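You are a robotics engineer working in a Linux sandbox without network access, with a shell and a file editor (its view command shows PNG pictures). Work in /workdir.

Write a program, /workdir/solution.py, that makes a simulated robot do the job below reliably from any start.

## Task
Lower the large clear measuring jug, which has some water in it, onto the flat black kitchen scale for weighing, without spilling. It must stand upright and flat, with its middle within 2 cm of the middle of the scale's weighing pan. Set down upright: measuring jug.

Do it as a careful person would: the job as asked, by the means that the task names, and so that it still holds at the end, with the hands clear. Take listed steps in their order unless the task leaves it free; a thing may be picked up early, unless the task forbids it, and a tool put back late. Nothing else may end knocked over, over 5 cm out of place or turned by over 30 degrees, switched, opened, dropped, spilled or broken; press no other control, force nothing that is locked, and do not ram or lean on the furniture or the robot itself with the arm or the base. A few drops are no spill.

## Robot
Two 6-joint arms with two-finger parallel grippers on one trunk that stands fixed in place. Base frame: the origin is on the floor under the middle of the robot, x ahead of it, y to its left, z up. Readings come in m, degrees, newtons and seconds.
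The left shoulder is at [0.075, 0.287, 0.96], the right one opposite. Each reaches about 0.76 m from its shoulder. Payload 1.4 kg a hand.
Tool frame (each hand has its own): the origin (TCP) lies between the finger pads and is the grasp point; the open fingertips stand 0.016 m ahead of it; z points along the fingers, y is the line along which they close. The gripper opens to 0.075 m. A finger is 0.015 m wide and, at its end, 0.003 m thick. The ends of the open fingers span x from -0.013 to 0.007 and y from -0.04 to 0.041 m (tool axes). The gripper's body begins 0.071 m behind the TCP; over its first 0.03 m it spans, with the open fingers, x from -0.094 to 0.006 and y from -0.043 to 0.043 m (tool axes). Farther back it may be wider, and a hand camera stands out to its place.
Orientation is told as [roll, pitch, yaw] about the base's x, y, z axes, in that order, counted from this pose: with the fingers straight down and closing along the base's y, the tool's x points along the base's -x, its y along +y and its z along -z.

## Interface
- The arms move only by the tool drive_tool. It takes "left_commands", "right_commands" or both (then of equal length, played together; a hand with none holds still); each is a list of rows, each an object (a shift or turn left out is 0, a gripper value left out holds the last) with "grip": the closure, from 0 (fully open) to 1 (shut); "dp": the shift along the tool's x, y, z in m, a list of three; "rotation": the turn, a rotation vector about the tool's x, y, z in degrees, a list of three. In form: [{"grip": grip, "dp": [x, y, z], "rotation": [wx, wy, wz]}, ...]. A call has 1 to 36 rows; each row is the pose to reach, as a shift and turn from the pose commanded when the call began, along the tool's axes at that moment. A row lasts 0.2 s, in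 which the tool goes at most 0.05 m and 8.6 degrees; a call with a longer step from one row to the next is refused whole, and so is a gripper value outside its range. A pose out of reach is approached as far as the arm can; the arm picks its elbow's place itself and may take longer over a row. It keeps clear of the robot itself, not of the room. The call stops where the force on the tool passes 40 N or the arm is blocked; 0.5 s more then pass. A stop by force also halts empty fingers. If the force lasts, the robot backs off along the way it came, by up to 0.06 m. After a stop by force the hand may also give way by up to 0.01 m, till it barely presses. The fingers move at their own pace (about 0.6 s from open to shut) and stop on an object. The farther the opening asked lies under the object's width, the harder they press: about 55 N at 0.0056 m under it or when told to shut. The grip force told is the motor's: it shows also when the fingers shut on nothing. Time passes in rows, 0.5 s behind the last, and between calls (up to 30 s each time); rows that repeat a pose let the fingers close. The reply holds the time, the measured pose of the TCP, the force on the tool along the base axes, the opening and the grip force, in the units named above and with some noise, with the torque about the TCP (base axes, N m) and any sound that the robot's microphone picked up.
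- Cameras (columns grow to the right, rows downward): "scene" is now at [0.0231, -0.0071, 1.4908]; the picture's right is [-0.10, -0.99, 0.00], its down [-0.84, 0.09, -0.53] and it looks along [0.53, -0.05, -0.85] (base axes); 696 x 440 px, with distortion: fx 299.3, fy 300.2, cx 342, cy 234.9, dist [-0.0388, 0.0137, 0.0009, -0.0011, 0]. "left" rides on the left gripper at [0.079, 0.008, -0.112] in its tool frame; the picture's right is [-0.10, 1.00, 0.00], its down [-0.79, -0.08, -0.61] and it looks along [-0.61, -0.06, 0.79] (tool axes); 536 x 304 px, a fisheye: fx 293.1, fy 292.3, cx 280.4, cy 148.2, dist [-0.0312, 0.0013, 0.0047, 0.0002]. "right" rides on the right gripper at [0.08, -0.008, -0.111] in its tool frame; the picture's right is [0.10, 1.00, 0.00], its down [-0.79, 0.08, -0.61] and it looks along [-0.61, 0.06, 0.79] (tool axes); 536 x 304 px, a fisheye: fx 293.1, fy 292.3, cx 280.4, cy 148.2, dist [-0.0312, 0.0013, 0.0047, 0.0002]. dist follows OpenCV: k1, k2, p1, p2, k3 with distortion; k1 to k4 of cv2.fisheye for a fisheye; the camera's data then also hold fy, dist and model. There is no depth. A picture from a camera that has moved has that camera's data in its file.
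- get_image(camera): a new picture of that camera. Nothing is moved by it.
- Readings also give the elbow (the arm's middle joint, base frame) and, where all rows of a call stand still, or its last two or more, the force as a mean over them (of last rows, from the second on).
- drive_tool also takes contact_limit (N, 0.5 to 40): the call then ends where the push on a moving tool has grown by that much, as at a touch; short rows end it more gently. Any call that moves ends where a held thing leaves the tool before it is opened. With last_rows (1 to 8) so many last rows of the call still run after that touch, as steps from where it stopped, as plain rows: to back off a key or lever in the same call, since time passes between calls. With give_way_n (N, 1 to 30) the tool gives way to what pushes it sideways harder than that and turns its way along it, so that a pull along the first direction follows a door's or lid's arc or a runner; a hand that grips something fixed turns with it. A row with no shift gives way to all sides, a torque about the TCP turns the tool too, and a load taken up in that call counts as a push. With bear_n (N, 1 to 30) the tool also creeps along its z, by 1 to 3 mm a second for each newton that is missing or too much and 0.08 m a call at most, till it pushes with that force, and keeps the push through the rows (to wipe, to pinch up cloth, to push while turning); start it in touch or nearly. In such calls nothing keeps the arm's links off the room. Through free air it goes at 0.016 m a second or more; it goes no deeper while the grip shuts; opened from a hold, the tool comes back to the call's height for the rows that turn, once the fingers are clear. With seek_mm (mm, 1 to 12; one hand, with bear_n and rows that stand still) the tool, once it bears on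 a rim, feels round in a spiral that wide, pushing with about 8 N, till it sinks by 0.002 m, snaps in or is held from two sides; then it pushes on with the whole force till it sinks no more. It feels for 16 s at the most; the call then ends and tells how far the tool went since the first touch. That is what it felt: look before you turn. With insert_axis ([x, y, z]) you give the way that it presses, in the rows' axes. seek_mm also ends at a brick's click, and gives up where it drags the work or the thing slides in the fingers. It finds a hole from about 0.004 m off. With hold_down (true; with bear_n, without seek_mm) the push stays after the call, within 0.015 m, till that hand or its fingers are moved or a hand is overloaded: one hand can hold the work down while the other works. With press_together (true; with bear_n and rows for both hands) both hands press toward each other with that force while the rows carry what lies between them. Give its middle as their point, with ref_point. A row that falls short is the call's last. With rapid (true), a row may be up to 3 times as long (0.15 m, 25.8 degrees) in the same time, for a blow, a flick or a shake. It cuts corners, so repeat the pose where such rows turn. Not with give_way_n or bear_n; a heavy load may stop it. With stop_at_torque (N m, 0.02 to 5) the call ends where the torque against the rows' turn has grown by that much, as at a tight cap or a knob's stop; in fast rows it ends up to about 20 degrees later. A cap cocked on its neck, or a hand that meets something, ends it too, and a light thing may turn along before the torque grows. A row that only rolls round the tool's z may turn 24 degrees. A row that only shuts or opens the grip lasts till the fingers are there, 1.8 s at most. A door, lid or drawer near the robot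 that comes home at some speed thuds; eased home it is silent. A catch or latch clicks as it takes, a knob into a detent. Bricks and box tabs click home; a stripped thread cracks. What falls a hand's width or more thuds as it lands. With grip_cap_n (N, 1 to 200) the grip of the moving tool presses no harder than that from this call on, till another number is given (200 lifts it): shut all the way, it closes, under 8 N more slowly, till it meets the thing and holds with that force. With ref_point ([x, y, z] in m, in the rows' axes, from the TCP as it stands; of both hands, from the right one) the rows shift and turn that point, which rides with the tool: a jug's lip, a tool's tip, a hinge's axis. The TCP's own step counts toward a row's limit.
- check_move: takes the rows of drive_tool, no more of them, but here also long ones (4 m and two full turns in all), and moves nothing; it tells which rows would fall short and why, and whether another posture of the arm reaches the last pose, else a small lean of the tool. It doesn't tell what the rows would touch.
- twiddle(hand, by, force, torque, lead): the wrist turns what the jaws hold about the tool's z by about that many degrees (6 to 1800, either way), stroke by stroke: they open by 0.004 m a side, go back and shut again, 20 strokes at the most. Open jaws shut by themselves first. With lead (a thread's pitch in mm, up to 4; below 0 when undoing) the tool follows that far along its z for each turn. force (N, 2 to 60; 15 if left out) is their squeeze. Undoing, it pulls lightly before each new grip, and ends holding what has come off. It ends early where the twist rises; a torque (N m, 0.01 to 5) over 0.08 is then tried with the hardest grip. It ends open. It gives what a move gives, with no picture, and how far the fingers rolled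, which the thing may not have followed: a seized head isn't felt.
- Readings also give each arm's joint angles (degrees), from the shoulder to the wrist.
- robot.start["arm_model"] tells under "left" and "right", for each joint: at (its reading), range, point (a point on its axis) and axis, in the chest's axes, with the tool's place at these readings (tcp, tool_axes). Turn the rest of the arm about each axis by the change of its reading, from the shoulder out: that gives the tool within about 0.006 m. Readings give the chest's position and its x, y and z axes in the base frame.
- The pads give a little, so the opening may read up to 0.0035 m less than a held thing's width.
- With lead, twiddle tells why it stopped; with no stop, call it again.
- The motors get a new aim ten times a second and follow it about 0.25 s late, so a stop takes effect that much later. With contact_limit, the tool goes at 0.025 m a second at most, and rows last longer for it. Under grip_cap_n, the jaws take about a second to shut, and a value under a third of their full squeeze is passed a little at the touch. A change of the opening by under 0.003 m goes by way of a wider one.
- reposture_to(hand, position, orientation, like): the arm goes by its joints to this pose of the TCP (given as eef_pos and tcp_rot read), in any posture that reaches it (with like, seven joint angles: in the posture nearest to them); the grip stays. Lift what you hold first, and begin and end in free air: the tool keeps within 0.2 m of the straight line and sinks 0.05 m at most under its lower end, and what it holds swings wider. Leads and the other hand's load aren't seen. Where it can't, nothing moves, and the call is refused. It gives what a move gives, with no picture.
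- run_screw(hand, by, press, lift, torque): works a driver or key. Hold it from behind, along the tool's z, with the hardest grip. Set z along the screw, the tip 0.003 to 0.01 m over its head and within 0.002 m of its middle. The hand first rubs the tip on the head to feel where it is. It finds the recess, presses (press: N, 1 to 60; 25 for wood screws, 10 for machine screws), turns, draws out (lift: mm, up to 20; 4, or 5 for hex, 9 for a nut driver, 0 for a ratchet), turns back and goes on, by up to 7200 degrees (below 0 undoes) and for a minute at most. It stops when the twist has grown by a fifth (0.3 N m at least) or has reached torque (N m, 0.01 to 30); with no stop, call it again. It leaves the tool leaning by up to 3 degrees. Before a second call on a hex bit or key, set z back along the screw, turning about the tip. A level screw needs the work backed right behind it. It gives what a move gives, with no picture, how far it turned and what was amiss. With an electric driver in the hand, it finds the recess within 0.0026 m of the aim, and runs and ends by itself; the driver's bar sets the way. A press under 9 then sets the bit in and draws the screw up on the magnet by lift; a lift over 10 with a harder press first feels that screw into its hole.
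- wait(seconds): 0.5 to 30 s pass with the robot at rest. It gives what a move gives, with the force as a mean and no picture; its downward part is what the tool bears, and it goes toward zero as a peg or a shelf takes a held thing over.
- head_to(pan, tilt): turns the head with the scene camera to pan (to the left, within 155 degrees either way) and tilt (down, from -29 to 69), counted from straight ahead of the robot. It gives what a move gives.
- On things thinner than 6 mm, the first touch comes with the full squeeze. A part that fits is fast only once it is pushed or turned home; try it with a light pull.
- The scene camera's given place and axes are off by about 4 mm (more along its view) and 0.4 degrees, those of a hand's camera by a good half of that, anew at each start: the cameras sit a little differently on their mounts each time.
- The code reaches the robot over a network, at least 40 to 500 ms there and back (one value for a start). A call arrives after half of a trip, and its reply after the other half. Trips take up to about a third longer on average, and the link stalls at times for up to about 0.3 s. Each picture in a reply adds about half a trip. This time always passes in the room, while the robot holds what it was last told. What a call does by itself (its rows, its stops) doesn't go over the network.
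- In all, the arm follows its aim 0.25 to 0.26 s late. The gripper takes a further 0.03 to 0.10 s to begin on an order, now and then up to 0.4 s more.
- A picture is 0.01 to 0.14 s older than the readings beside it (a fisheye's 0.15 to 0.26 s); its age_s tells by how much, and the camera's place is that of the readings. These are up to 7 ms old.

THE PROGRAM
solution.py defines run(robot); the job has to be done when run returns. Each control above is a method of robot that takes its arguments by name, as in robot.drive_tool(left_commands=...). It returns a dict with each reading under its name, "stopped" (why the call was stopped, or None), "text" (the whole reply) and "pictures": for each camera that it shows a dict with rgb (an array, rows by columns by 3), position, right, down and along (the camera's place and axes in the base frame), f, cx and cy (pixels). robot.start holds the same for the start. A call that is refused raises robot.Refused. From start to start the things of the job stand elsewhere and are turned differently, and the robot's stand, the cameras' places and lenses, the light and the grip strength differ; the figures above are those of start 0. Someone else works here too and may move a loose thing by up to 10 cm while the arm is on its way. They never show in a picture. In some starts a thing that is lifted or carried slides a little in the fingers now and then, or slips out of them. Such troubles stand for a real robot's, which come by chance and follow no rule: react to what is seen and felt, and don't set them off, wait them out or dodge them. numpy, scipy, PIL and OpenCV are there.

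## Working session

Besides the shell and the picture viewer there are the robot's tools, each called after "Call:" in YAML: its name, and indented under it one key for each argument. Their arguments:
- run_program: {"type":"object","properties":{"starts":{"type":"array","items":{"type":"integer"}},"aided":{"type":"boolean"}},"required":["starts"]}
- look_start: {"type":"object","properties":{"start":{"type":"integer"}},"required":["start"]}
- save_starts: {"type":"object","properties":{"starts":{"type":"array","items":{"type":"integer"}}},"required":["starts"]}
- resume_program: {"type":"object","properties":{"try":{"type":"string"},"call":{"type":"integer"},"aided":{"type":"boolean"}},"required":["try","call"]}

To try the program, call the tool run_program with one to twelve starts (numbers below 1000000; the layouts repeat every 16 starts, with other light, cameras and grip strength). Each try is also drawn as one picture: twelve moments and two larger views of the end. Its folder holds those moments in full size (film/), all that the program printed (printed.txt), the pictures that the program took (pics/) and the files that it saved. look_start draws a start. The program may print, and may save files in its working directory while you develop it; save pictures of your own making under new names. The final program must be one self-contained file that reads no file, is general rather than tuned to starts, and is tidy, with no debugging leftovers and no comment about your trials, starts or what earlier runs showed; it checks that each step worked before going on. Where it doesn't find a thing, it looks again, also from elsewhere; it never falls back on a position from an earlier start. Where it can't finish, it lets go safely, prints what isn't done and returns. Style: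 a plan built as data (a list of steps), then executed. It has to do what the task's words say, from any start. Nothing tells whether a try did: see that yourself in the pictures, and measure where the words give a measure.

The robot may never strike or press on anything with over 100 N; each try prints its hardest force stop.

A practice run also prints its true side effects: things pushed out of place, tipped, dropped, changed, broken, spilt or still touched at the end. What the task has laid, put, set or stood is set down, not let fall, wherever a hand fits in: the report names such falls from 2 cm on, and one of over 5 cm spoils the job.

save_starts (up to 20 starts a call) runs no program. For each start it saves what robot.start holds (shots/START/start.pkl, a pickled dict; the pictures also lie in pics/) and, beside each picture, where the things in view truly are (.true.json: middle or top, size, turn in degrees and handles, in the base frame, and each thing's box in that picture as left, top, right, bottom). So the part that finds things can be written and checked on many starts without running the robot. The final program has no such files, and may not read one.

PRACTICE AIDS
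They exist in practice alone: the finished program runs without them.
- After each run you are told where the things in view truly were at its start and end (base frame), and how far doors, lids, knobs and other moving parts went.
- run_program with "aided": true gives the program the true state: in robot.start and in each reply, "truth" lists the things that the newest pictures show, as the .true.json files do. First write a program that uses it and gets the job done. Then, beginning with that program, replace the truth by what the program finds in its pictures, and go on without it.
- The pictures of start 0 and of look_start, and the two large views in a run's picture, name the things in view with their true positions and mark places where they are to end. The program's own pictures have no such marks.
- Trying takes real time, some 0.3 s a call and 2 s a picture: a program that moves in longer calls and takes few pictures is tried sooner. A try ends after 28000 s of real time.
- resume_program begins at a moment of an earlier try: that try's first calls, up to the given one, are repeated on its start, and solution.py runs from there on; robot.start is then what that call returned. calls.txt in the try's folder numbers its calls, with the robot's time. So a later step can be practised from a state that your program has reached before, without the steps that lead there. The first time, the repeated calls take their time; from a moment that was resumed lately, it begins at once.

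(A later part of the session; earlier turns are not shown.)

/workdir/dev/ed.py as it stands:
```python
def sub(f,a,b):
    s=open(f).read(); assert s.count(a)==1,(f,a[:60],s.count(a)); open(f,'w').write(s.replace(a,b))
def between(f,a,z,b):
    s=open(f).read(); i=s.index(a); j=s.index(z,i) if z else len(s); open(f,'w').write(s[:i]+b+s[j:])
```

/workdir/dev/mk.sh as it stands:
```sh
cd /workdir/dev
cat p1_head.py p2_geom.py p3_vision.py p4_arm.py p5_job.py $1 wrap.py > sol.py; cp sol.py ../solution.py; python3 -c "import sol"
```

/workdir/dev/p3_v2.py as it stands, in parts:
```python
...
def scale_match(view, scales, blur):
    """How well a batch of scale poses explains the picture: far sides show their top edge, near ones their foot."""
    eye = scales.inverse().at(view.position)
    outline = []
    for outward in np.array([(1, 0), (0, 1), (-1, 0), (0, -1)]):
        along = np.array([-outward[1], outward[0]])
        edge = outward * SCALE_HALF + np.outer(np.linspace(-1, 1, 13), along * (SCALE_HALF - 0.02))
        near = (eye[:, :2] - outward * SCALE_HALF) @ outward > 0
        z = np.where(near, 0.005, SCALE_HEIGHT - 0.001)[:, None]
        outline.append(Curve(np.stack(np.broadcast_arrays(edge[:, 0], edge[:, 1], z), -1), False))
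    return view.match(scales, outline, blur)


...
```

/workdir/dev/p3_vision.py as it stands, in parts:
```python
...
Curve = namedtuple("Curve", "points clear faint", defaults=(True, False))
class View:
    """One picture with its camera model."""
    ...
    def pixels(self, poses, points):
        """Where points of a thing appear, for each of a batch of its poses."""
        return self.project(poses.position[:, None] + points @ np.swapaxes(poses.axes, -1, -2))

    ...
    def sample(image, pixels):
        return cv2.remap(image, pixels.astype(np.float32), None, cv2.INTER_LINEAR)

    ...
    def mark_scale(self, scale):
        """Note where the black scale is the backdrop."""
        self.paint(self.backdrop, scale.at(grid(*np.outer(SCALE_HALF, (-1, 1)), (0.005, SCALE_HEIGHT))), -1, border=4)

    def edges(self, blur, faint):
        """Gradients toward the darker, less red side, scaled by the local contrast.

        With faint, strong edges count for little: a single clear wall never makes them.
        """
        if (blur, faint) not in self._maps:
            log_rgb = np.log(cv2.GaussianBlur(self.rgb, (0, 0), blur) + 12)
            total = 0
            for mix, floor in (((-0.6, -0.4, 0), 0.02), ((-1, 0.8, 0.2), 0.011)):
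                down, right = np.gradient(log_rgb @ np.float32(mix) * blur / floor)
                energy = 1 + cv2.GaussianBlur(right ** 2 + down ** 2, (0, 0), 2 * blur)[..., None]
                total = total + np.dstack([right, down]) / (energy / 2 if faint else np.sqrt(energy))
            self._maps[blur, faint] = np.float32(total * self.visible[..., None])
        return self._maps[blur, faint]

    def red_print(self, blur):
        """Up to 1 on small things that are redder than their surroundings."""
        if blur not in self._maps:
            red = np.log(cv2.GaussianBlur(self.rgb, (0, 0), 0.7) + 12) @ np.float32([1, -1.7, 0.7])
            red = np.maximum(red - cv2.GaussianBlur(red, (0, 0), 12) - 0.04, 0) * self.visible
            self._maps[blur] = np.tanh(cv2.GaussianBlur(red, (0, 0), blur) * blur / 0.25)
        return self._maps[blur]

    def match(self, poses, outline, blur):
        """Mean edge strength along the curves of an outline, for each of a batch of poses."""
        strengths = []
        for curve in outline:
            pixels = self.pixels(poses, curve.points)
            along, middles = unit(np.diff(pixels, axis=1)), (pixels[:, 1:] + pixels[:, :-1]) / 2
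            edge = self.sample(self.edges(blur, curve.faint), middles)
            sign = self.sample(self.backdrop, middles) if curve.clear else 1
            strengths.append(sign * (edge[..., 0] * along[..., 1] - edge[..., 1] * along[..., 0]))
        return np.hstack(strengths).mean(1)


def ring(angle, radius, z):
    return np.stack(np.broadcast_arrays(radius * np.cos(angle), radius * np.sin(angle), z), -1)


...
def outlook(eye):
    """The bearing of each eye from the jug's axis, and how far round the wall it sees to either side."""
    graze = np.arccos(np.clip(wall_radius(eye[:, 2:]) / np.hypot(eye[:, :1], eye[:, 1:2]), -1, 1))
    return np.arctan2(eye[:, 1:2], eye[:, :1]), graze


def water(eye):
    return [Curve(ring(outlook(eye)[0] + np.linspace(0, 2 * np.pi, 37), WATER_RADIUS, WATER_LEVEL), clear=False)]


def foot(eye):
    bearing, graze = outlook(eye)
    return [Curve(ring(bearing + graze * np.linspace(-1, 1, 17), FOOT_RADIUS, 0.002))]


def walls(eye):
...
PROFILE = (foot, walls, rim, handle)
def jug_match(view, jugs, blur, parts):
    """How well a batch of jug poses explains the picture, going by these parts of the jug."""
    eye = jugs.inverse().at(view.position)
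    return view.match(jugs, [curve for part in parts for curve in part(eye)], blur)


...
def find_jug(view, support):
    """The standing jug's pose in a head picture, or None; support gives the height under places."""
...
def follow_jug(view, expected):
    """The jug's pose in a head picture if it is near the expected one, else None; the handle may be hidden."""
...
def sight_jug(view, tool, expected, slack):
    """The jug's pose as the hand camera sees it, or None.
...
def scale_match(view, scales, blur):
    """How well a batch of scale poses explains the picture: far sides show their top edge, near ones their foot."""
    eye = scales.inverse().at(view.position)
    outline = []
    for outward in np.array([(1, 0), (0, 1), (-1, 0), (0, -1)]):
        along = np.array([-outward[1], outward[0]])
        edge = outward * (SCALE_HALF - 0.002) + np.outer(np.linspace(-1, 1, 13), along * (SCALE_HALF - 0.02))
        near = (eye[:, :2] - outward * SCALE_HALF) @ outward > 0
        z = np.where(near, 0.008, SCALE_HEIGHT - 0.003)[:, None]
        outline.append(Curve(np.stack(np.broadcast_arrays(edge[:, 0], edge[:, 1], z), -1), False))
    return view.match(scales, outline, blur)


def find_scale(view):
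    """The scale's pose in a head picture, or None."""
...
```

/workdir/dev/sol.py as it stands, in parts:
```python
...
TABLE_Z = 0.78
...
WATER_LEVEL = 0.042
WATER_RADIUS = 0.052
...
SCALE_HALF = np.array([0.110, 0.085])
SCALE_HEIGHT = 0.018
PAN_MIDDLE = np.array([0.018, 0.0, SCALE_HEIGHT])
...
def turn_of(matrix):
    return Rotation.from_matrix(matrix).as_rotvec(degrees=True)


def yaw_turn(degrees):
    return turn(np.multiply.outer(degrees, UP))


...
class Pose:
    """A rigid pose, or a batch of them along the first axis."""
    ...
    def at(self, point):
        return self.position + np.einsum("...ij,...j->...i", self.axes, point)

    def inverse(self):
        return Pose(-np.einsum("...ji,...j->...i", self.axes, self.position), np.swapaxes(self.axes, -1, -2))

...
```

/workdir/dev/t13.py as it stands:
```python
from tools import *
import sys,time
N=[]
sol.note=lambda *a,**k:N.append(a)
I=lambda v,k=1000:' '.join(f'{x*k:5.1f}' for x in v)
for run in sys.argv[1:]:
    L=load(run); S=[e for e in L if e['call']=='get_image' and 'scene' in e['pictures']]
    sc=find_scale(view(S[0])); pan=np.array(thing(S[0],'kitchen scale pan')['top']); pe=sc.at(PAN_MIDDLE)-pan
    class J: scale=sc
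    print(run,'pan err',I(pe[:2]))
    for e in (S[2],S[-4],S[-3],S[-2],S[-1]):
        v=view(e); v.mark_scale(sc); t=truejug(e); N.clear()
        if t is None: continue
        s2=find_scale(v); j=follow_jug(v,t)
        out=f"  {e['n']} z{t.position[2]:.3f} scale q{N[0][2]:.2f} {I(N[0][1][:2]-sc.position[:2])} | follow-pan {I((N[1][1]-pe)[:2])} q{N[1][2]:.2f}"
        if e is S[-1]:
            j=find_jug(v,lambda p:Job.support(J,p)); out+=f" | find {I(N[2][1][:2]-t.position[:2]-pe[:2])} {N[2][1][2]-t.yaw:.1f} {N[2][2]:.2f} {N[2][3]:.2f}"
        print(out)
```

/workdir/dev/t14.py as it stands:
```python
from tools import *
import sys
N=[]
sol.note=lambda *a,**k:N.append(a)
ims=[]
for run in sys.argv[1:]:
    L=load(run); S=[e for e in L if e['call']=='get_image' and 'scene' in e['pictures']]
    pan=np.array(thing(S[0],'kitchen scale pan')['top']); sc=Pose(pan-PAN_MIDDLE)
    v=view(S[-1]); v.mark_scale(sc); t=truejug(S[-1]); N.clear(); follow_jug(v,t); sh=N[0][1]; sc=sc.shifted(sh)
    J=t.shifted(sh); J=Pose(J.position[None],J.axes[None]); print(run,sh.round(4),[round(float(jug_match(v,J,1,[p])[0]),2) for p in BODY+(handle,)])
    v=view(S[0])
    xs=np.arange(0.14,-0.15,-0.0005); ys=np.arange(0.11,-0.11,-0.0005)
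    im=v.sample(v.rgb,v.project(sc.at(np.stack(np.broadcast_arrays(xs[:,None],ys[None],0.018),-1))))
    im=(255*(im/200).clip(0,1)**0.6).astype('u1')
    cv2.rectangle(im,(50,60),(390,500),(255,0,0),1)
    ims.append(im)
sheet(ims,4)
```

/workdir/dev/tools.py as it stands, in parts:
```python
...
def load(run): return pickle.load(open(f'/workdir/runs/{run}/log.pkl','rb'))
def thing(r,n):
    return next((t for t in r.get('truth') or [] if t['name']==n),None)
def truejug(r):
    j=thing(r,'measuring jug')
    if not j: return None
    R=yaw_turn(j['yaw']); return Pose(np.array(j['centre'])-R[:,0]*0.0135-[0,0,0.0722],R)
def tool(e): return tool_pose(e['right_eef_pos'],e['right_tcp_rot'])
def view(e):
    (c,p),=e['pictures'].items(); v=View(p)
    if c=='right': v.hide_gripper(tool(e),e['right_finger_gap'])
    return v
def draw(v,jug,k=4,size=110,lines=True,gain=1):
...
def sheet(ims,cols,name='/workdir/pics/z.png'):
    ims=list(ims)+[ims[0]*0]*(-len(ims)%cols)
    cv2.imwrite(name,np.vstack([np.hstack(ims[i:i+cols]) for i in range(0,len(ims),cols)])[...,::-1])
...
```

View /workdir/pics/z.png

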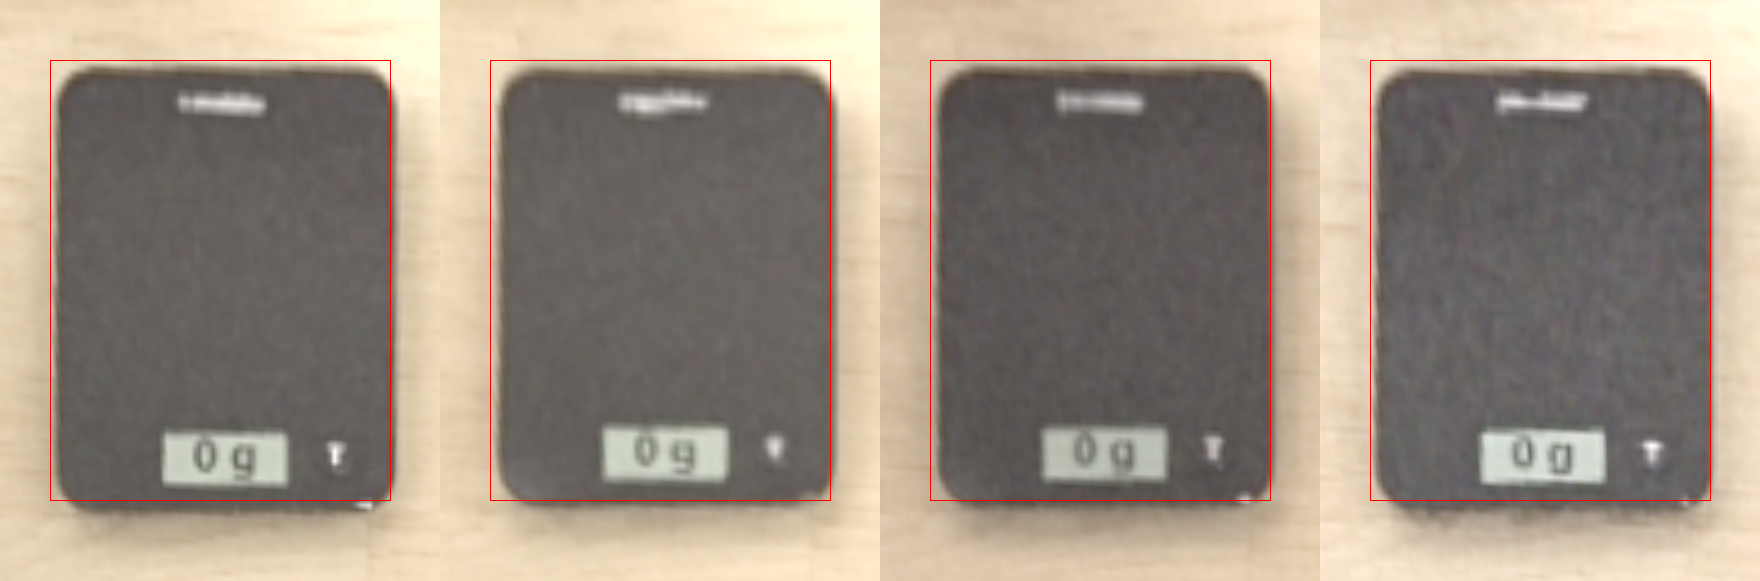

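```bash
cd /workdir/dev; cp p3_vision.py p3_v2.py; python3 - <<'E'
from ed import *
f='p3_vision.py'
sub(f,'''        edge = outward * SCALE_HALF + np.outer''','''        edge = outward * (SCALE_HALF - 0.002) + np.outer''')
sub(f,'np.where(near, 0.005, SCALE_HEIGHT - 0.001)','np.where(near, 0.008, SCALE_HEIGHT - 0.003)')
E
cat > t15.py <<'E'
from tools import *
import os,time
N=[]
sol.note=lambda *a,**k:N.append(a)
I=lambda v,k=1000:' '.join(f'{x*k:5.1f}' for x in v)
R=[]
for s in sorted(map(int,os.listdir('/workdir/shots'))):
    st=pickle.load(open(f'/workdir/shots/{s}/start.pkl','rb')); tr=dict(truth=json.load(open(f'/workdir/shots/{s}/pics/000_scene.true.json'))['things'])
    v=View(st['pictures']['scene']); N.clear(); t0=time.process_time()
    sc=find_scale(v); t1=time.process_time(); j=find_jug(v,lambda p:TABLE_Z+0*p[...,0]); t2=time.process_time()
    pan=thing(tr,'kitchen scale pan'); t=truejug(tr)
    print(s,'pan',I((sc.at(PAN_MIDDLE)-pan['top'])[:2]) if sc and pan else None,f'{N[0][1][2]:.1f} q{N[0][2]:.2f}','| jug',(I(N[-1][1][:2]-t.position[:2]),round(N[-1][1][2]-t.yaw,1)) if t else None,f'{N[-1][2]:.2f} {N[-1][3]:.2f} t {t1-t0:.1f} {t2-t1:.1f}')
E
sh mk.sh; python3 t15.py; python3 t13.py 012_start13 012_start1 012_start10 009_start4 009_start6 009_start3
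```

```text
0 pan 118.8  24.0 -69.8 q1.05 | jug ('  0.7  -2.0', np.float64(-0.5)) 1.68 1.83 t 0.2 0.3
1 pan  -1.0  -1.5 -1.3 q1.55 | jug (' -1.5  -1.1', np.float64(-0.6)) 1.65 1.68 t 0.2 0.3
2 pan   0.5 -10.3 0.3 q1.74 | jug ('  1.1  -8.4', np.float64(0.2)) 1.66 0.54 t 0.2 0.3
3 pan   3.3  -4.8 1.9 q1.77 | jug ('  3.7  -4.3', np.float64(0.1)) 1.75 1.51 t 0.2 0.3
4 pan   1.7  -6.6 -0.3 q1.25 | jug ('  1.5  -6.8', np.float64(241.5)) 1.01 0.74 t 0.1 0.3
5 pan -100.5  -3.9 -82.8 q1.08 | jug ('  4.5   5.4', np.float64(0.0)) 1.55 1.34 t 0.2 0.3
6 pan   0.2   5.5 0.3 q2.19 | jug ('  1.4   5.5', np.float64(-1.2)) 1.78 1.63 t 0.2 0.3
7 pan None 45.1 q0.98 | jug (' -0.2  -1.6', np.float64(0.2)) 1.56 1.61 t 0.2 0.3
8 pan None -84.2 q0.97 | jug ('  8.7   1.9', np.float64(-0.4)) 1.60 1.66 t 0.2 0.3
9 pan -138.2  11.4 -92.2 q1.42 | jug ('  0.9  -1.7', np.float64(-1.1)) 1.54 1.28 t 0.2 0.3
10 pan -88.8  46.6 -91.5 q1.10 | jug ('  2.9   2.9', np.float64(-0.2)) 1.64 1.82 t 0.2 0.3
11 pan None 42.8 q0.92 | jug ('  5.6  -5.3', np.float64(-0.3)) 1.60 1.28 t 0.2 0.3
12 pan   1.6   5.7 -0.1 q1.42 | jug ('  2.9   4.6', np.float64(257.5)) 0.82 0.68 t 0.2 0.3
13 pan None 48.6 q0.91 | jug ('  2.9  -5.4', np.float64(-0.4)) 1.26 1.23 t 0.2 0.3
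14 pan  -4.0  -6.1 0.6 q1.63 | jug (' -5.0  -4.3', np.float64(0.2)) 1.57 1.40 t 0.2 0.3
15 pan -85.3  46.0 -90.8 q1.08 | jug ('  3.0   1.8', np.float64(-0.4)) 1.70 1.64 t 0.2 0.3
21 pan -128.2 -13.0 -89.1 q1.12 | jug (' -5.0   2.5', np.float64(0.6)) 1.50 1.52 t 0.2 0.3
22 pan  -2.6   1.1 -0.9 q1.39 | jug (' -0.1   1.7', np.float64(-1.2)) 1.67 1.56 t 0.2 0.3
23 pan   5.2  -2.5 -0.8 q1.33 | jug ('  7.0  -2.7', np.float64(-1.0)) 1.65 1.65 t 0.2 0.3
25 pan -39.7   4.1 -1.1 q1.05 | jug (' -2.5   4.5', np.float64(243.1)) 0.85 0.65 t 0.2 0.3
27 pan  -3.8   5.1 -1.7 q1.18 | jug (' -6.5   9.6', np.float64(0.4)) 1.61 1.35 t 0.2 0.3
29 pan None 74.8 q0.89 | jug ('  9.2  -2.8', np.float64(-1.0)) 1.24 1.19 t 0.2 0.4
30 pan -34.8  -7.1 1.0 q1.38 | jug (' -0.2  -5.9', np.float64(-0.4)) 1.53 1.32 t 0.2 0.3
37 pan None -71.0 q0.85 | jug (' -2.9   7.4', np.float64(-0.4)) 1.52 1.39 t 0.2 0.3
41 pan   5.9   7.3 1.3 q2.00 | jug (' 10.1   6.0', np.float64(239.4)) 0.86 0.52 t 0.2 0.3
43 pan None 45.5 q0.98 | jug ('  7.2   7.6', np.float64(0.4)) 1.77 1.44 t 0.2 0.3
45 pan None -78.3 q0.92 | jug ('  5.3  -3.5', np.float64(0.0)) 1.30 1.20 t 0.2 0.3
46 pan None -86.9 q0.99 | jug ('  0.7   5.1', np.float64(-0.5)) 1.51 1.44 t 0.2 0.3
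57 pan None 2.7 q1.12 | jug ('-103.7 366.4', np.float64(86.0)) 0.65 0.55 t 0.2 0.3
61 pan None -75.7 q0.90 | jug ('  1.8  -6.2', np.float64(-0.8)) 1.33 1.22 t 0.2 0.3
73 pan   8.2  -4.3 -0.5 q1.74 | jug ('  6.9  -5.8', np.float64(-2.8)) 1.34 1.29 t 0.2 0.3
77 pan -59.4  42.9 -91.9 q1.32 | jug (' 11.2  -6.0', np.float64(-0.6)) 1.31 1.31 t 0.2 0.3
89 pan -175.5  55.1 -90.4 q1.32 | jug (' 10.2   1.4', np.float64(-1.5)) 1.34 1.23 t 0.2 0.3
93 pan -86.4  37.9 -81.8 q1.07 | jug (' -1.7  -0.5', np.float64(-1.4)) 1.34 1.21 t 0.2 0.3
105 pan -29.2  -0.8 1.5 q1.38 | jug ('  7.3  -1.5', np.float64(242.5)) 0.94 0.81 t 0.2 0.3
109 pan None 76.4 q0.94 | jug ('  5.8   8.5', np.float64(-1.2)) 1.37 1.34 t 0.2 0.3
012_start13 pan err   4.0  -2.2
  8 z0.780 scale q2.25   0.0   0.0 | follow-pan   2.1  -3.3 q1.04
  41 z0.811 scale q1.94   1.1  -0.6 | follow-pan   0.8   1.5 q1.19
  45 z0.809 scale q1.85   2.0   0.4 | follow-pan   1.0   2.8 q0.80
  51 z0.799 scale q1.86   2.4   1.1 | follow-pan   0.6   2.7 q0.78
  60 z0.798 scale q2.21   1.7   0.4 | follow-pan   0.8   2.4 q0.79 | find   0.8   1.7 -0.4 0.79 0.95
012_start1 pan err  -0.2  -1.6
  8 z0.780 scale q2.06  -0.1   0.0 | follow-pan  -1.8   2.4 q1.17
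  36 z0.803 scale q1.93   0.6  -1.1 | follow-pan  -3.0   4.0 q0.55
  39 z0.803 scale q1.64   1.8   0.4 | follow-pan  -2.7   3.5 q0.76
  47 z0.802 scale q1.54   2.2   0.6 | follow-pan  -2.0   3.6 q0.84
  56 z0.798 scale q2.00   1.4   1.6 | follow-pan  -2.0   3.2 q1.00 | find  -2.1   3.0 -0.2 1.01 1.04
012_start10 pan err   2.8   3.7
  8 z0.780 scale q2.07   0.2  -0.2 | follow-pan   1.4   0.4 q1.35
  43 z0.810 scale q1.91   1.5  -1.0 | follow-pan  -1.9   2.3 q0.63
  46 z0.807 scale q1.91   2.7  -0.1 | follow-pan  -1.0   3.0 q0.71
  53 z0.799 scale q1.87   2.1  -0.2 | follow-pan  -0.3   2.6 q0.68
  62 z0.798 scale q2.14   1.4   0.2 | follow-pan  -0.4   1.7 q0.78 | find  -0.5   1.4 -1.1 0.78 1.02
009_start4 pan err   3.4  -7.0
  8 z0.780 scale q2.16  -0.0  -0.0 | follow-pan   0.3   0.5 q1.55
  50 z0.803 scale q1.66   2.9  -0.3 | follow-pan  -0.5   1.9 q0.72
  53 z0.803 scale q1.79   2.4  -0.6 | follow-pan  -1.6   1.6 q0.67
  62 z0.800 scale q1.75   2.3  -1.0 | follow-pan  -0.4   1.9 q0.68
  69 z0.798 scale q1.90   2.5  -0.1 | follow-pan   1.1   1.0 q1.04 | find   1.3   1.5 184.0 0.99 0.83
009_start6 pan err   0.4   6.0
  8 z0.780 scale q2.36   0.1   0.0 | follow-pan   1.1   0.2 q1.80
  42 z0.808 scale q1.99   0.5  -0.2 | follow-pan  -0.4   1.4 q0.89
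  46 z0.804 scale q1.95   1.2  -0.5 | follow-pan  -1.5   1.9 q0.68
  49 z0.804 scale q1.69   2.0   0.7 | follow-pan  -1.2   1.8 q0.65
  51 z0.804 scale q1.73   2.1   0.6 | follow-pan  -0.7   2.0 q0.68 | find  47.8 261.5 -7.4 0.68 0.44
009_start3 pan err   5.6  -7.2
  8 z0.780 scale q2.08  -0.4   0.5 | follow-pan  -0.2   2.0 q1.73
  50 z0.804 scale q1.94   1.1  -1.6 | follow-pan   0.7   3.4 q0.63
  53 z0.804 scale q2.02   3.0   0.1 | follow-pan  -1.1   1.9 q0.68
  60 z0.799 scale q1.97   1.9  -0.4 | follow-pan   0.1   1.1 q0.72
  67 z0.798 scale q2.27   2.1   0.2 | follow-pan   0.9   1.8 q0.83 | find   0.7   1.7 166.6 0.74 0.79
```

```bash
cd /workdir/dev; python3 t14.py 012_start13 012_start1 012_start10 009_start4 009_start3; cat > t12.py <<'E'
from tools import *
sol.note=lambda *a,**k:None
ims=[[],[]]
for run in ('012_start13','012_start1','012_start10','009_start4'):
    L=load(run); S=[e for e in L if e['call']=='get_image' and 'scene' in e['pictures']]
    sc=find_scale(view(S[0]))
    for i,e in enumerate(S[-2:]):
        v=view(e); v.mark_scale(sc); j=follow_jug(v,truejug(e)) or truejug(e)
        ims[i].append(draw(v,j,4.5,90,False))
sheet(ims[0]+ims[1],4)
E
python3 t12.py
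```

```text
012_start13 [0.0053 0.0002 0.    ] [0.92, 0.71, 0.4, 1.09, 0.91]
012_start1 [-0.0022  0.0017  0.    ] [1.25, 0.97, 0.71, 1.01, 1.09]
012_start10 [0.0023 0.0053 0.    ] [0.62, 0.85, 0.71, 1.1, 0.85]
009_start4 [ 0.0043 -0.0059  0.    ] [1.13, 1.06, 0.96, 1.04, 0.45]
009_start3 [ 0.0061 -0.0049  0.    ] [0.75, 1.07, 0.57, 0.86, 0.32]
```

View /workdir/pics/z.png

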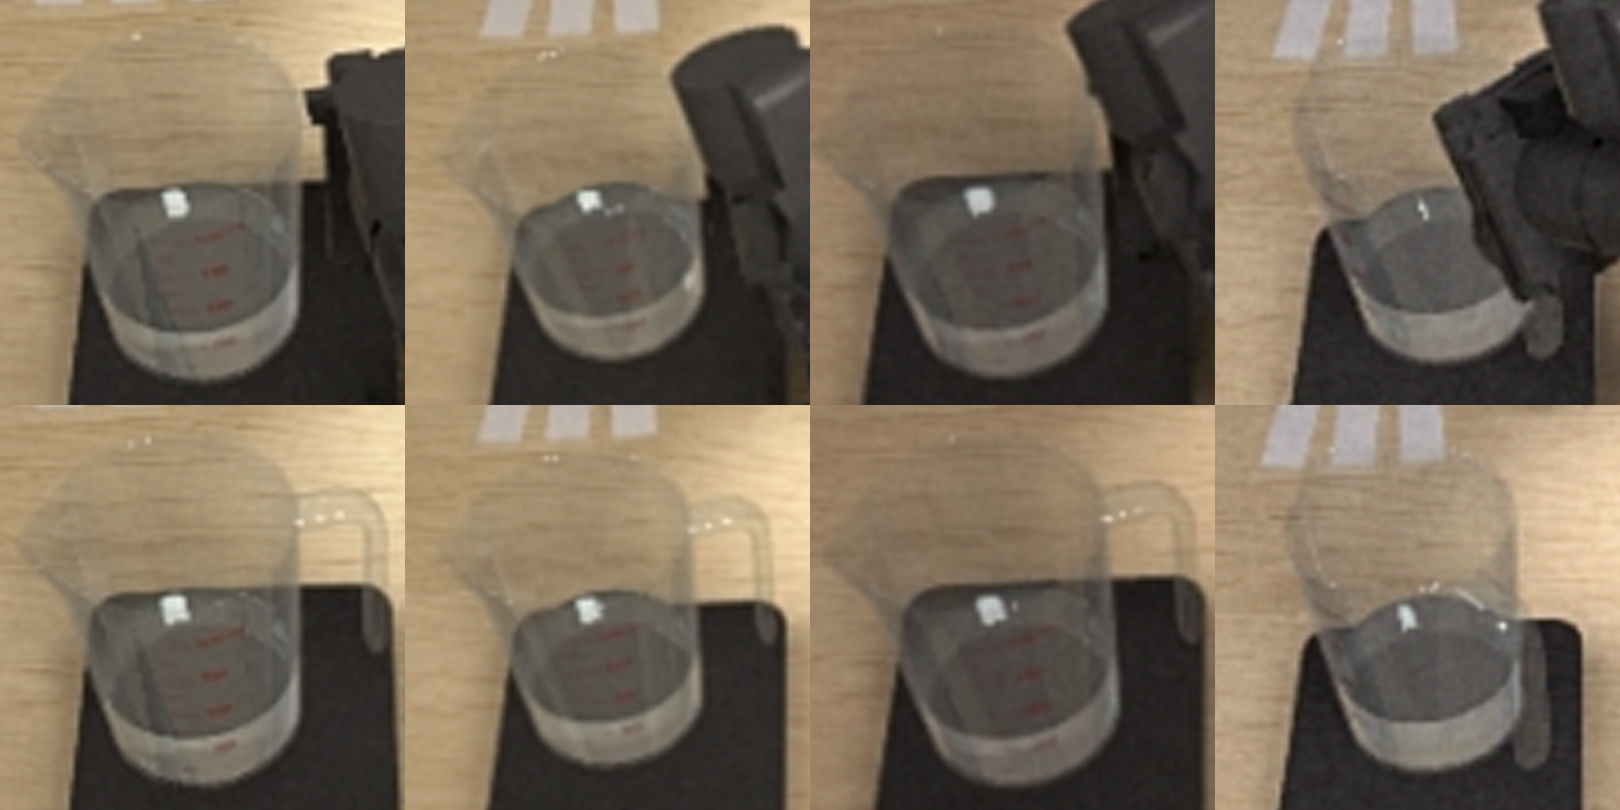

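```bash
cd /workdir/dev; python3 - <<'E'
from ed import *
f='p3_vision.py'
between(f,'    def edges(self','    def red_print','''    def edges(self, blur, clear, faint):
        """Gradients toward the inside of things, scaled by the local contrast.

        On the table that is the darker, less red side. On the black scale only brightness tells.
        With faint, strong edges on the table count for little: a single clear wall never makes them.
        """
        if (blur, clear, faint) not in self._maps:
            log_rgb = np.log(cv2.GaussianBlur(self.rgb, (0, 0), blur) + 12)

            def gradient(mix, floor, faint):
                down, right = np.gradient(log_rgb @ np.float32(mix) * blur / floor)
                energy = 1 + cv2.GaussianBlur(right ** 2 + down ** 2, (0, 0), 2 * blur)[..., None]
                return np.dstack([right, down]) / (energy / 2 if faint else np.sqrt(energy))

            darker, greener = ((-0.6, -0.4, 0), 0.02), ((-1, 0.8, 0.2), 0.011)
            on_table = gradient(*darker, faint) + gradient(*greener, faint)
            on_scale = gradient(*darker, False) * (-1.5 if clear else 1.5)
            backdrop = (self.backdrop * self.visible)[..., None]
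            self._maps[blur, clear, faint] = np.float32(on_table * (backdrop > 0) + on_scale * (backdrop < 0))
        return self._maps[blur, clear, faint]

''')
sub(f,'''            edge = self.sample(self.edges(blur, curve.faint), middles)
            sign = self.sample(self.backdrop, middles) if curve.clear else 1
            strengths.append(sign * (edge[..., 0] * along[..., 1] - edge[..., 1] * along[..., 0]))
''','''            edge = self.sample(self.edges(blur, curve.clear, curve.faint), middles)
            strengths.append(edge[..., 0] * along[..., 1] - edge[..., 1] * along[..., 0])
''')
E
sh mk.sh; python3 t13.py 012_start13 012_start1 012_start10 009_start4 009_start6 009_start3;  python3 t14.py 012_start13 012_start1 012_start10 009_start4 009_start3
```

```text
012_start13 pan err   4.0  -2.2
  8 z0.780 scale q0.79 -15.8 -684.6 | follow-pan   2.1  -3.3 q1.04
  41 z0.811 scale q0.79  29.5 -296.6 | follow-pan   1.0   1.7 q1.21
  45 z0.809 scale q0.76 -147.5 -451.1 | follow-pan   0.1   1.5 q0.85
  51 z0.799 scale q0.63 -120.8 -430.0 | follow-pan  -0.1   2.3 q0.89
  60 z0.798 scale q0.58  42.5  18.1 | follow-pan   0.4   1.6 q0.92 | find   0.2   1.5 -0.0 0.93 1.12
012_start1 pan err  -0.2  -1.6
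  8 z0.780 scale q1.04 -121.3 -340.1 | follow-pan  -1.8   2.4 q1.17
  36 z0.803 scale q0.71 -171.2 -490.6 | follow-pan  -2.4   2.4 q0.75
  39 z0.803 scale q1.17 -72.4 -409.7 | follow-pan  -2.6   1.5 q0.76
  47 z0.802 scale q1.20 -65.8 -403.2 | follow-pan   0.2   3.0 q0.82
  56 z0.798 scale q0.51  14.3  30.0 | follow-pan  -2.1   2.8 q1.03 | find  -2.2   2.9 -1.0 1.04 1.17
012_start10 pan err   2.8   3.7
  8 z0.780 scale q0.87 -173.5 -658.2 | follow-pan   1.4   0.4 q1.35
  43 z0.810 scale q0.76 -150.3 -492.2 | follow-pan  -1.2   2.5 q0.77
  46 z0.807 scale q1.05 -43.4 -411.8 | follow-pan  -1.1   2.3 q0.85
  53 z0.799 scale q1.05 -62.8 -405.7 | follow-pan  -0.2   1.8 q0.84
  62 z0.798 scale q0.58  41.3  13.7 | follow-pan  -0.4   1.3 q0.96 | find  -0.6   1.3 -1.1 0.97 1.18
009_start4 pan err   3.4  -7.0
  8 z0.780 scale q1.24 -79.7 -749.8 | follow-pan   0.3   0.5 q1.55
  50 z0.803 scale q0.89 156.9 -151.0 | follow-pan   1.0   1.6 q0.72
  53 z0.803 scale q0.93 -210.7 -395.5 | follow-pan  -0.7   0.6 q0.74
  62 z0.800 scale q0.75 -212.4 -399.2 | follow-pan  -0.2   1.1 q0.82
  69 z0.798 scale q0.58  42.7  -4.6 | follow-pan   1.5   1.1 q1.24 | find   1.3   1.0 0.8 1.25 0.98
009_start6 pan err   0.4   6.0
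  8 z0.780 scale q0.84  26.0 -759.3 | follow-pan   1.1   0.2 q1.80
  42 z0.808 scale q0.85  83.2 -261.0 | follow-pan  -0.2   1.3 q0.91
  46 z0.804 scale q1.11 -70.3 -522.5 | follow-pan   0.2   2.0 q0.77
  49 z0.804 scale q1.05 194.3 -35.2 | follow-pan  -1.0   1.3 q0.73
  51 z0.804 scale q1.06 193.8 -35.1 | follow-pan  -1.0   1.0 q0.70 | find  47.8 261.5 -7.4 0.68 0.44
009_start3 pan err   5.6  -7.2
  8 z0.780 scale q0.94  27.8 -636.3 | follow-pan  -0.2   2.0 q1.73
  50 z0.804 scale q0.64 107.9 -181.1 | follow-pan   1.2   4.1 q0.81
  53 z0.804 scale q0.82   5.2 -533.4 | follow-pan  -1.2   1.1 q0.77
  60 z0.799 scale q0.72  -1.9 -518.5 | follow-pan   0.0   1.0 q0.83
  67 z0.798 scale q0.74  42.0  21.2 | follow-pan   0.9   1.5 q0.98 | find   0.8   1.9 -0.2 0.98 0.99
012_start13 [ 0.0044 -0.0008  0.    ] [0.35, 1.66, 1.05, 1.04, 1.11]
012_start1 [-0.0027  0.0011  0.    ] [0.37, 1.96, 1.28, 1.01, 1.2]
012_start10 [0.0019 0.0049 0.    ] [0.13, 1.79, 1.29, 1.21, 1.0]
009_start4 [ 0.0045 -0.006   0.    ] [0.95, 2.05, 1.46, 1.04, 0.95]
009_start3 [ 0.006  -0.0055  0.    ] [0.14, 2.04, 1.23, 0.92, 0.92]
```

```bash
cd /workdir/dev; python3 - <<'E'
from ed import *
f='p3_vision.py'
between(f,'def water(eye)','def foot','''def water(eye):
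    bearing, graze = outlook(eye)
    sweep = np.linspace(-1, 1, 19)
    near, far = ring(np.array([bearing + graze * sweep, bearing + np.pi + (np.pi - graze) * sweep]),
                     WATER_RADIUS, WATER_LEVEL)
    return [Curve(near, clear=False), Curve(far)]


''')
sub(f,'''(0.005, SCALE_HEIGHT))), -1, border=4)
''','''(0.005, SCALE_HEIGHT))), -1, border=4)
        self._maps.clear()
''')
sub('t13.py','s2=find_scale(v);','s2=find_scale(view(e));')
E
sh mk.sh; python3 t13.py 012_start13 012_start1 012_start10 009_start4 009_start6 009_start3;  python3 t14.py 012_start13 012_start1 012_start10 009_start4 009_start3
```

```text
012_start13 pan err   4.0  -2.2
  8 z0.780 scale q2.25   0.0   0.0 | follow-pan   2.0  -3.2 q1.04
  41 z0.811 scale q1.94   1.1  -0.6 | follow-pan   0.9   1.7 q1.28
  45 z0.809 scale q1.85   2.0   0.4 | follow-pan  -0.4   1.4 q0.99
  51 z0.799 scale q1.86   2.4   1.1 | follow-pan  -0.3   1.8 q1.09
  60 z0.798 scale q2.21   1.7   0.4 | follow-pan  -0.2   1.3 q1.10 | find  -0.0   1.3 0.1 1.10 1.12
012_start1 pan err  -0.2  -1.6
  8 z0.780 scale q2.06  -0.1   0.0 | follow-pan  -1.8   2.4 q1.15
  36 z0.803 scale q1.93   0.6  -1.1 | follow-pan  -2.4   1.7 q1.07
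  39 z0.803 scale q1.64   1.8   0.4 | follow-pan  -3.0   1.3 q0.88
  47 z0.802 scale q1.54   2.2   0.6 | follow-pan   0.0   2.3 q0.87
  56 z0.798 scale q2.00   1.4   1.6 | follow-pan  -2.3   2.3 q1.11 | find  -2.5   2.4 -0.8 1.11 1.16
012_start10 pan err   2.8   3.7
  8 z0.780 scale q2.07   0.2  -0.2 | follow-pan   1.4   0.4 q1.33
  43 z0.810 scale q1.91   1.5  -1.0 | follow-pan  -1.7   2.8 q1.09
  46 z0.807 scale q1.91   2.7  -0.1 | follow-pan  -1.5   1.6 q1.04
  53 z0.799 scale q1.87   2.1  -0.2 | follow-pan  -1.4   1.1 q1.14
  62 z0.798 scale q2.14   1.4   0.2 | follow-pan  -1.3   1.1 q1.22 | find  -1.5   1.0 -0.4 1.23 1.18
009_start4 pan err   3.4  -7.0
  8 z0.780 scale q2.16  -0.0  -0.0 | follow-pan   0.3   0.5 q1.54
  50 z0.803 scale q1.66   2.9  -0.3 | follow-pan   1.0   1.8 q0.78
  53 z0.803 scale q1.79   2.4  -0.6 | follow-pan  -1.3   1.2 q0.84
  62 z0.800 scale q1.75   2.3  -1.0 | follow-pan  -0.4   1.4 q0.90
  69 z0.798 scale q1.90   2.5  -0.1 | follow-pan   1.2   1.0 q1.32 | find   1.0   1.1 0.9 1.33 0.98
009_start6 pan err   0.4   6.0
  8 z0.780 scale q2.36   0.1   0.0 | follow-pan   1.1   0.2 q1.79
  42 z0.808 scale q1.99   0.5  -0.2 | follow-pan  -0.3   1.4 q1.05
  46 z0.804 scale q1.95   1.2  -0.5 | follow-pan  -1.4   1.1 q0.87
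  49 z0.804 scale q1.69   2.0   0.7 | follow-pan  -1.8   0.4 q0.78
  51 z0.804 scale q1.73   2.1   0.6 | follow-pan  -2.0   0.0 q0.75 | find  46.1 261.2 -7.3 0.67 0.44
009_start3 pan err   5.6  -7.2
  8 z0.780 scale q2.08  -0.4   0.5 | follow-pan  -0.1   1.8 q1.71
  50 z0.804 scale q1.94   1.1  -1.6 | follow-pan   0.3   3.8 q1.10
  53 z0.804 scale q2.02   3.0   0.1 | follow-pan  -2.2   0.9 q0.93
  60 z0.799 scale q1.97   1.9  -0.4 | follow-pan  -0.2   1.3 q1.00
  67 z0.798 scale q2.27   2.1   0.2 | follow-pan   0.5   1.4 q1.17 | find   0.5   1.9 -0.1 1.16 0.98
012_start13 [ 0.0039 -0.0009  0.    ] [0.88, 1.77, 1.09, 1.0, 1.1]
012_start1 [-0.0026  0.0008  0.    ] [0.59, 1.97, 1.28, 1.0, 1.2]
012_start10 [0.0014 0.0047 0.    ] [0.88, 1.87, 1.33, 1.19, 1.02]
009_start4 [ 0.0045 -0.0059  0.    ] [1.21, 2.04, 1.46, 1.04, 0.95]
009_start3 [ 0.0054 -0.0056  0.    ] [0.71, 2.09, 1.25, 0.93, 0.91]
```

```bash
cd /workdir/dev; cat > t16.py <<'E'
from tools import *
import sys,time
N=[]
sol.note=lambda *a,**k:N.append((a,k))
I=lambda v,k=1000:' '.join(f'{x*k:5.1f}' for x in v)
def drawh(v,jug,k=1):
    J=Pose(jug.position[None],jug.axes[None]); eye=J.inverse().at(v.position)
    P=np.concatenate([v.pixels(J,c.points)[0] for f in PROFILE for c in f(eye)])
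    im=cv2.resize(v.rgb.clip(0,255).astype('u1'),None,fx=k,fy=k,interpolation=cv2.INTER_CUBIC)
    for q in P:
        if abs(q).max()<3000: cv2.circle(im,tuple(np.round((q+.5)*k-.5).astype(int)),1,(0,0,255),-1)
    return im[::-1,::-1].copy()
if __name__=='__main__':
  ims=[]
  FREE=np.r_[[0.01]*3,[3.5]*3]; NEAR=np.r_[[0.005]*3,[2]*3]; HELD=np.array([0.01,0.0015,0.006,1.5,5,1.5])
  for run in sys.argv[1:]:
    L=load(run); S=[e for e in L if e['call']=='get_image' and 'right' in e['pictures']]
    print(run); j=truejug([e for e in L if e['call']=='get_image'][0]); ih=None
    for i,e in enumerate(S):
        v=view(e); T=tool(e); held=e['right_finger_gap']<0.014
        exp=T@ih if held else j
        N.clear(); t0=time.process_time(); s=sight_jug(v,T,exp,HELD if held else FREE if i==0 or i==len(S)-1 else NEAR); dt=time.process_time()-t0
        a,k=N[0]; j=k['jug']; ih=T.inverse()@j; g=ih.inverse(); J=Pose(j.position[None],j.axes[None])
        print(' ',e['n'],'H' if held else '-','ok' if s else 'NO','tool in jug',I(g.position),'|',I(Rotation.from_matrix(g.axes*[-1,1,-1]).as_euler('xyz',degrees=True),1),'| jug tilt',I(turn_of(j.axes@yaw_turn(-j.yaw))[:2],1),'| marks %.2f'%a[3],[round(float(jug_match(v,J,1.2,[p])[0]),2) for p in PROFILE],'%.1fs'%dt)
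        ims.append(drawh(v,j))
  sheet([cv2.resize(i,None,fx=0.9,fy=0.9,interpolation=cv2.INTER_AREA) for i in ims[:16]],4)
E
python3 t16.py 012_start1 012_start13 012_start10 012_start4
```

```text
012_start1
  9 - ok tool in jug  94.4 -72.4  92.7 |  -1.4 -56.0  87.9 | jug tilt   0.9   0.0 | marks 0.30 [1.07, 1.19, 0.29, 1.33] 0.8s
  12 - ok tool in jug  87.9 -39.8  79.6 |   1.4 -67.3  86.4 | jug tilt   0.8  -1.6 | marks 0.32 [0.77, 0.94, 0.27, 1.08] 0.7s
  14 - ok tool in jug  88.4 -39.6  78.6 |   2.0 -67.1  86.1 | jug tilt   0.5  -1.7 | marks 0.37 [0.89, 0.74, 0.33, 1.08] 0.7s
  17 - ok tool in jug  88.8  -2.3  75.9 |   4.5 -67.5  83.0 | jug tilt  -0.6  -1.4 | marks 0.34 [0.25, 0.38, 0.22, 0.76] 0.7s
  20 H ok tool in jug  93.6  -1.2  76.3 |   1.7 -66.5  85.3 | jug tilt   0.4  -2.0 | marks 0.26 [0.28, 0.48, 0.1, 0.23] 0.7s
  27 H ok tool in jug  93.2  -4.7  80.2 |   1.2 -60.9  85.1 | jug tilt   0.2  -7.1 | marks 0.31 [0.19, 0.41, 0.13, 0.31] 0.7s
  31 H ok tool in jug  93.2  -5.3  80.8 |   0.3 -60.8  85.7 | jug tilt   1.8  -7.8 | marks 0.34 [0.2, 0.53, 0.05, 0.17] 0.7s
  35 H ok tool in jug  92.4  -5.8  80.0 |   0.7 -60.3  85.5 | jug tilt   2.1  -7.7 | marks 0.35 [-0.02, 0.42, 0.13, 0.21] 0.7s
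  38 H ok tool in jug  92.5  -5.4  82.4 |  -0.4 -61.3  85.8 | jug tilt   2.9  -6.7 | marks 0.34 [0.03, 0.34, 0.11, 0.32] 0.7s
  46 H ok tool in jug  92.6  -5.8  81.9 |  -0.1 -61.5  85.6 | jug tilt   4.1  -7.9 | marks 0.34 [0.04, 0.27, 0.13, 0.39] 0.7s
  50 - ok tool in jug  95.3 -12.7  80.0 |  -0.7 -65.2  85.7 | jug tilt   2.2  -3.1 | marks 0.43 [-0.09, 0.41, 0.13, 1.1] 0.7s
  54 - ok tool in jug  87.7 -89.7 100.7 |  -2.0 -56.7  84.6 | jug tilt   1.4  -0.3 | marks 0.25 [-0.54, 1.15, 0.3, 1.43] 0.7s
012_start13
  9 - ok tool in jug  97.5 -79.1 115.4 |   4.9 -60.4  82.7 | jug tilt  -2.6   4.0 | marks 0.27 [0.0, 1.1, 0.46, 1.46] 0.7s
  12 - ok tool in jug  94.4 -43.8  86.1 |   0.5 -73.7  88.6 | jug tilt  -2.8   3.4 | marks 0.34 [0.46, 0.74, 0.22, 1.22] 0.7s
  14 - ok tool in jug  94.5 -43.1  85.2 |   3.0 -73.6  86.6 | jug tilt  -3.4   3.3 | marks 0.37 [0.45, 0.66, 0.22, 1.06] 0.7s
  18 - ok tool in jug  94.9  -4.9  82.1 |  -1.3 -74.0  90.4 | jug tilt  -2.3   3.6 | marks 0.27 [0.08, 0.45, 0.23, 1.07] 0.7s
  21 H ok tool in jug  95.4  -4.8  81.7 |   2.6 -74.0  85.6 | jug tilt  -2.7   4.1 | marks 0.24 [0.06, 0.5, 0.4, 0.35] 0.7s
  28 H ok tool in jug  95.3  -5.9  79.9 |   5.5 -72.7  82.8 | jug tilt  -3.5   3.1 | marks 0.27 [0.16, 0.49, 0.34, 0.45] 0.7s
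  32 H ok tool in jug  95.6  -5.7  79.4 |   8.0 -72.9  80.1 | jug tilt  -5.7   2.8 | marks 0.28 [0.11, 0.32, 0.31, 0.39] 0.7s
  36 H ok tool in jug  95.3  -6.4  78.9 |   9.5 -73.2  78.6 | jug tilt  -5.5   2.9 | marks 0.29 [0.01, 0.42, 0.33, 0.38] 0.7s
  40 H ok tool in jug  95.9  -7.1  77.0 |  10.4 -72.8  78.0 | jug tilt  -6.3   2.4 | marks 0.28 [-0.04, 0.61, 0.25, 0.1] 0.7s
  44 H ok tool in jug  95.6  -5.3  77.9 |  12.6 -74.1  75.5 | jug tilt  -6.6   3.5 | marks 0.27 [-0.0, 0.35, 0.29, 0.39] 0.7s
  50 H ok tool in jug  95.3  -4.7  80.2 |  11.1 -74.7  76.6 | jug tilt  -5.1   2.8 | marks 0.27 [0.0, 0.36, 0.28, 0.38] 0.7s
  54 - ok tool in jug  95.9  -7.9  74.3 |  11.5 -73.5  76.3 | jug tilt  -5.7   2.5 | marks 0.30 [-0.09, 0.26, 0.27, 0.91] 0.7s
  58 - ok tool in jug  91.1 -86.5  97.9 |   6.2 -58.5  79.8 | jug tilt  -4.7   2.8 | marks 0.27 [-0.54, 1.19, 0.36, 1.37] 0.7s
012_start10
  9 - ok tool in jug  88.2 -74.9 114.4 |  -4.8 -58.7  94.0 | jug tilt   2.0   2.5 | marks 0.33 [0.39, 1.36, 0.2, 1.35] 0.7s
  11 - ok tool in jug  93.1 -41.3  68.7 |  -0.9 -58.8  90.6 | jug tilt   2.5   2.6 | marks 0.31 [1.19, 1.16, 0.15, 0.93] 0.7s
  13 - ok tool in jug  93.5 -38.7  68.9 |   0.4 -58.7  89.9 | jug tilt   1.9   2.2 | marks 0.37 [1.93, 0.92, 0.3, 0.98] 0.6s
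  17 - ok tool in jug  94.1  -3.9  64.0 |   2.8 -58.8  85.5 | jug tilt   0.7   2.8 | marks 0.36 [1.71, 0.53, 0.15, 0.64] 0.7s
  20 H ok tool in jug  92.4  -5.0  65.0 |   4.1 -58.7  83.0 | jug tilt   0.9   2.6 | marks 0.41 [1.52, 0.61, 0.18, 0.05] 0.6s
  26 H ok tool in jug  92.0  -6.5  63.7 |   5.7 -58.7  80.6 | jug tilt  -0.0   3.0 | marks 0.42 [2.19, 0.59, 0.23, 0.04] 0.6s
  30 H NO tool in jug  92.4  -8.3  65.6 |   3.7 -58.8  81.6 | jug tilt   0.0   2.3 | marks 0.46 [2.26, 0.49, 0.14, 0.05] 0.6s
  34 H NO tool in jug  92.7  -9.0  66.2 |   3.8 -59.2  81.1 | jug tilt   0.4   3.0 | marks 0.45 [2.04, 0.41, 0.12, 0.06] 0.6s
  38 H ok tool in jug  92.6  -9.2  65.6 |   4.7 -59.2  79.8 | jug tilt  -0.3   3.3 | marks 0.50 [0.47, 0.6, 0.25, 0.02] 0.6s
  42 H NO tool in jug  92.5  -9.0  62.7 |   6.2 -57.9  79.4 | jug tilt  -0.7   1.9 | marks 0.45 [-0.4, 0.39, 0.24, 0.05] 0.6s
  45 H NO tool in jug  92.7  -9.2  60.8 |   8.1 -57.6  78.0 | jug tilt  -1.8   1.6 | marks 0.41 [-0.07, 0.44, 0.18, 0.07] 0.6s
  52 H NO tool in jug  92.9  -9.1  61.5 |   7.4 -57.8  78.5 | jug tilt  -0.8   0.9 | marks 0.43 [-0.09, 0.44, 0.14, 0.08] 0.6s
  56 - ok tool in jug  93.0 -10.4  61.8 |   6.0 -58.5  80.0 | jug tilt  -0.5   2.1 | marks 0.48 [-0.57, 0.4, 0.21, 0.75] 0.6s
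  60 - ok tool in jug  80.6 -88.7  93.9 |  -0.6 -58.2  84.4 | jug tilt  -0.3   3.2 | marks 0.22 [-0.52, 1.14, 0.29, 1.19] 0.6s
012_start4
  9 - ok tool in jug  99.2 -75.2  88.1 |   1.8 -53.8  86.9 | jug tilt  -1.3  -1.6 | marks 0.26 [1.31, 0.91, 0.12, 1.56] 0.6s
  12 - ok tool in jug  93.6 -33.2  91.0 |  -4.8 -79.7  92.9 | jug tilt  -0.5  -2.1 | marks 0.27 [0.47, 0.63, 0.3, 1.25] 0.7s
  14 - ok tool in jug  93.2 -33.1  91.5 |  -7.6 -79.2  95.8 | jug tilt   0.1  -2.4 | marks 0.31 [0.53, 0.6, 0.29, 1.13] 0.7s
  19 - NO tool in jug  91.5  -0.7  88.7 |  -0.8 -79.4  87.7 | jug tilt  -1.2  -1.6 | marks 0.19 [0.0, 0.26, 0.18, 0.98] 0.7s
  22 H NO tool in jug  91.8  -2.0  89.2 |  -1.0 -79.7  86.9 | jug tilt  -1.1  -1.5 | marks 0.20 [0.0, 0.27, 0.18, 0.61] 0.7s
  28 H ok tool in jug  91.0  -1.1  89.4 |   0.5 -78.0  84.3 | jug tilt  -4.0   1.2 | marks 0.20 [0.0, 0.34, 0.24, 0.59] 0.7s
```

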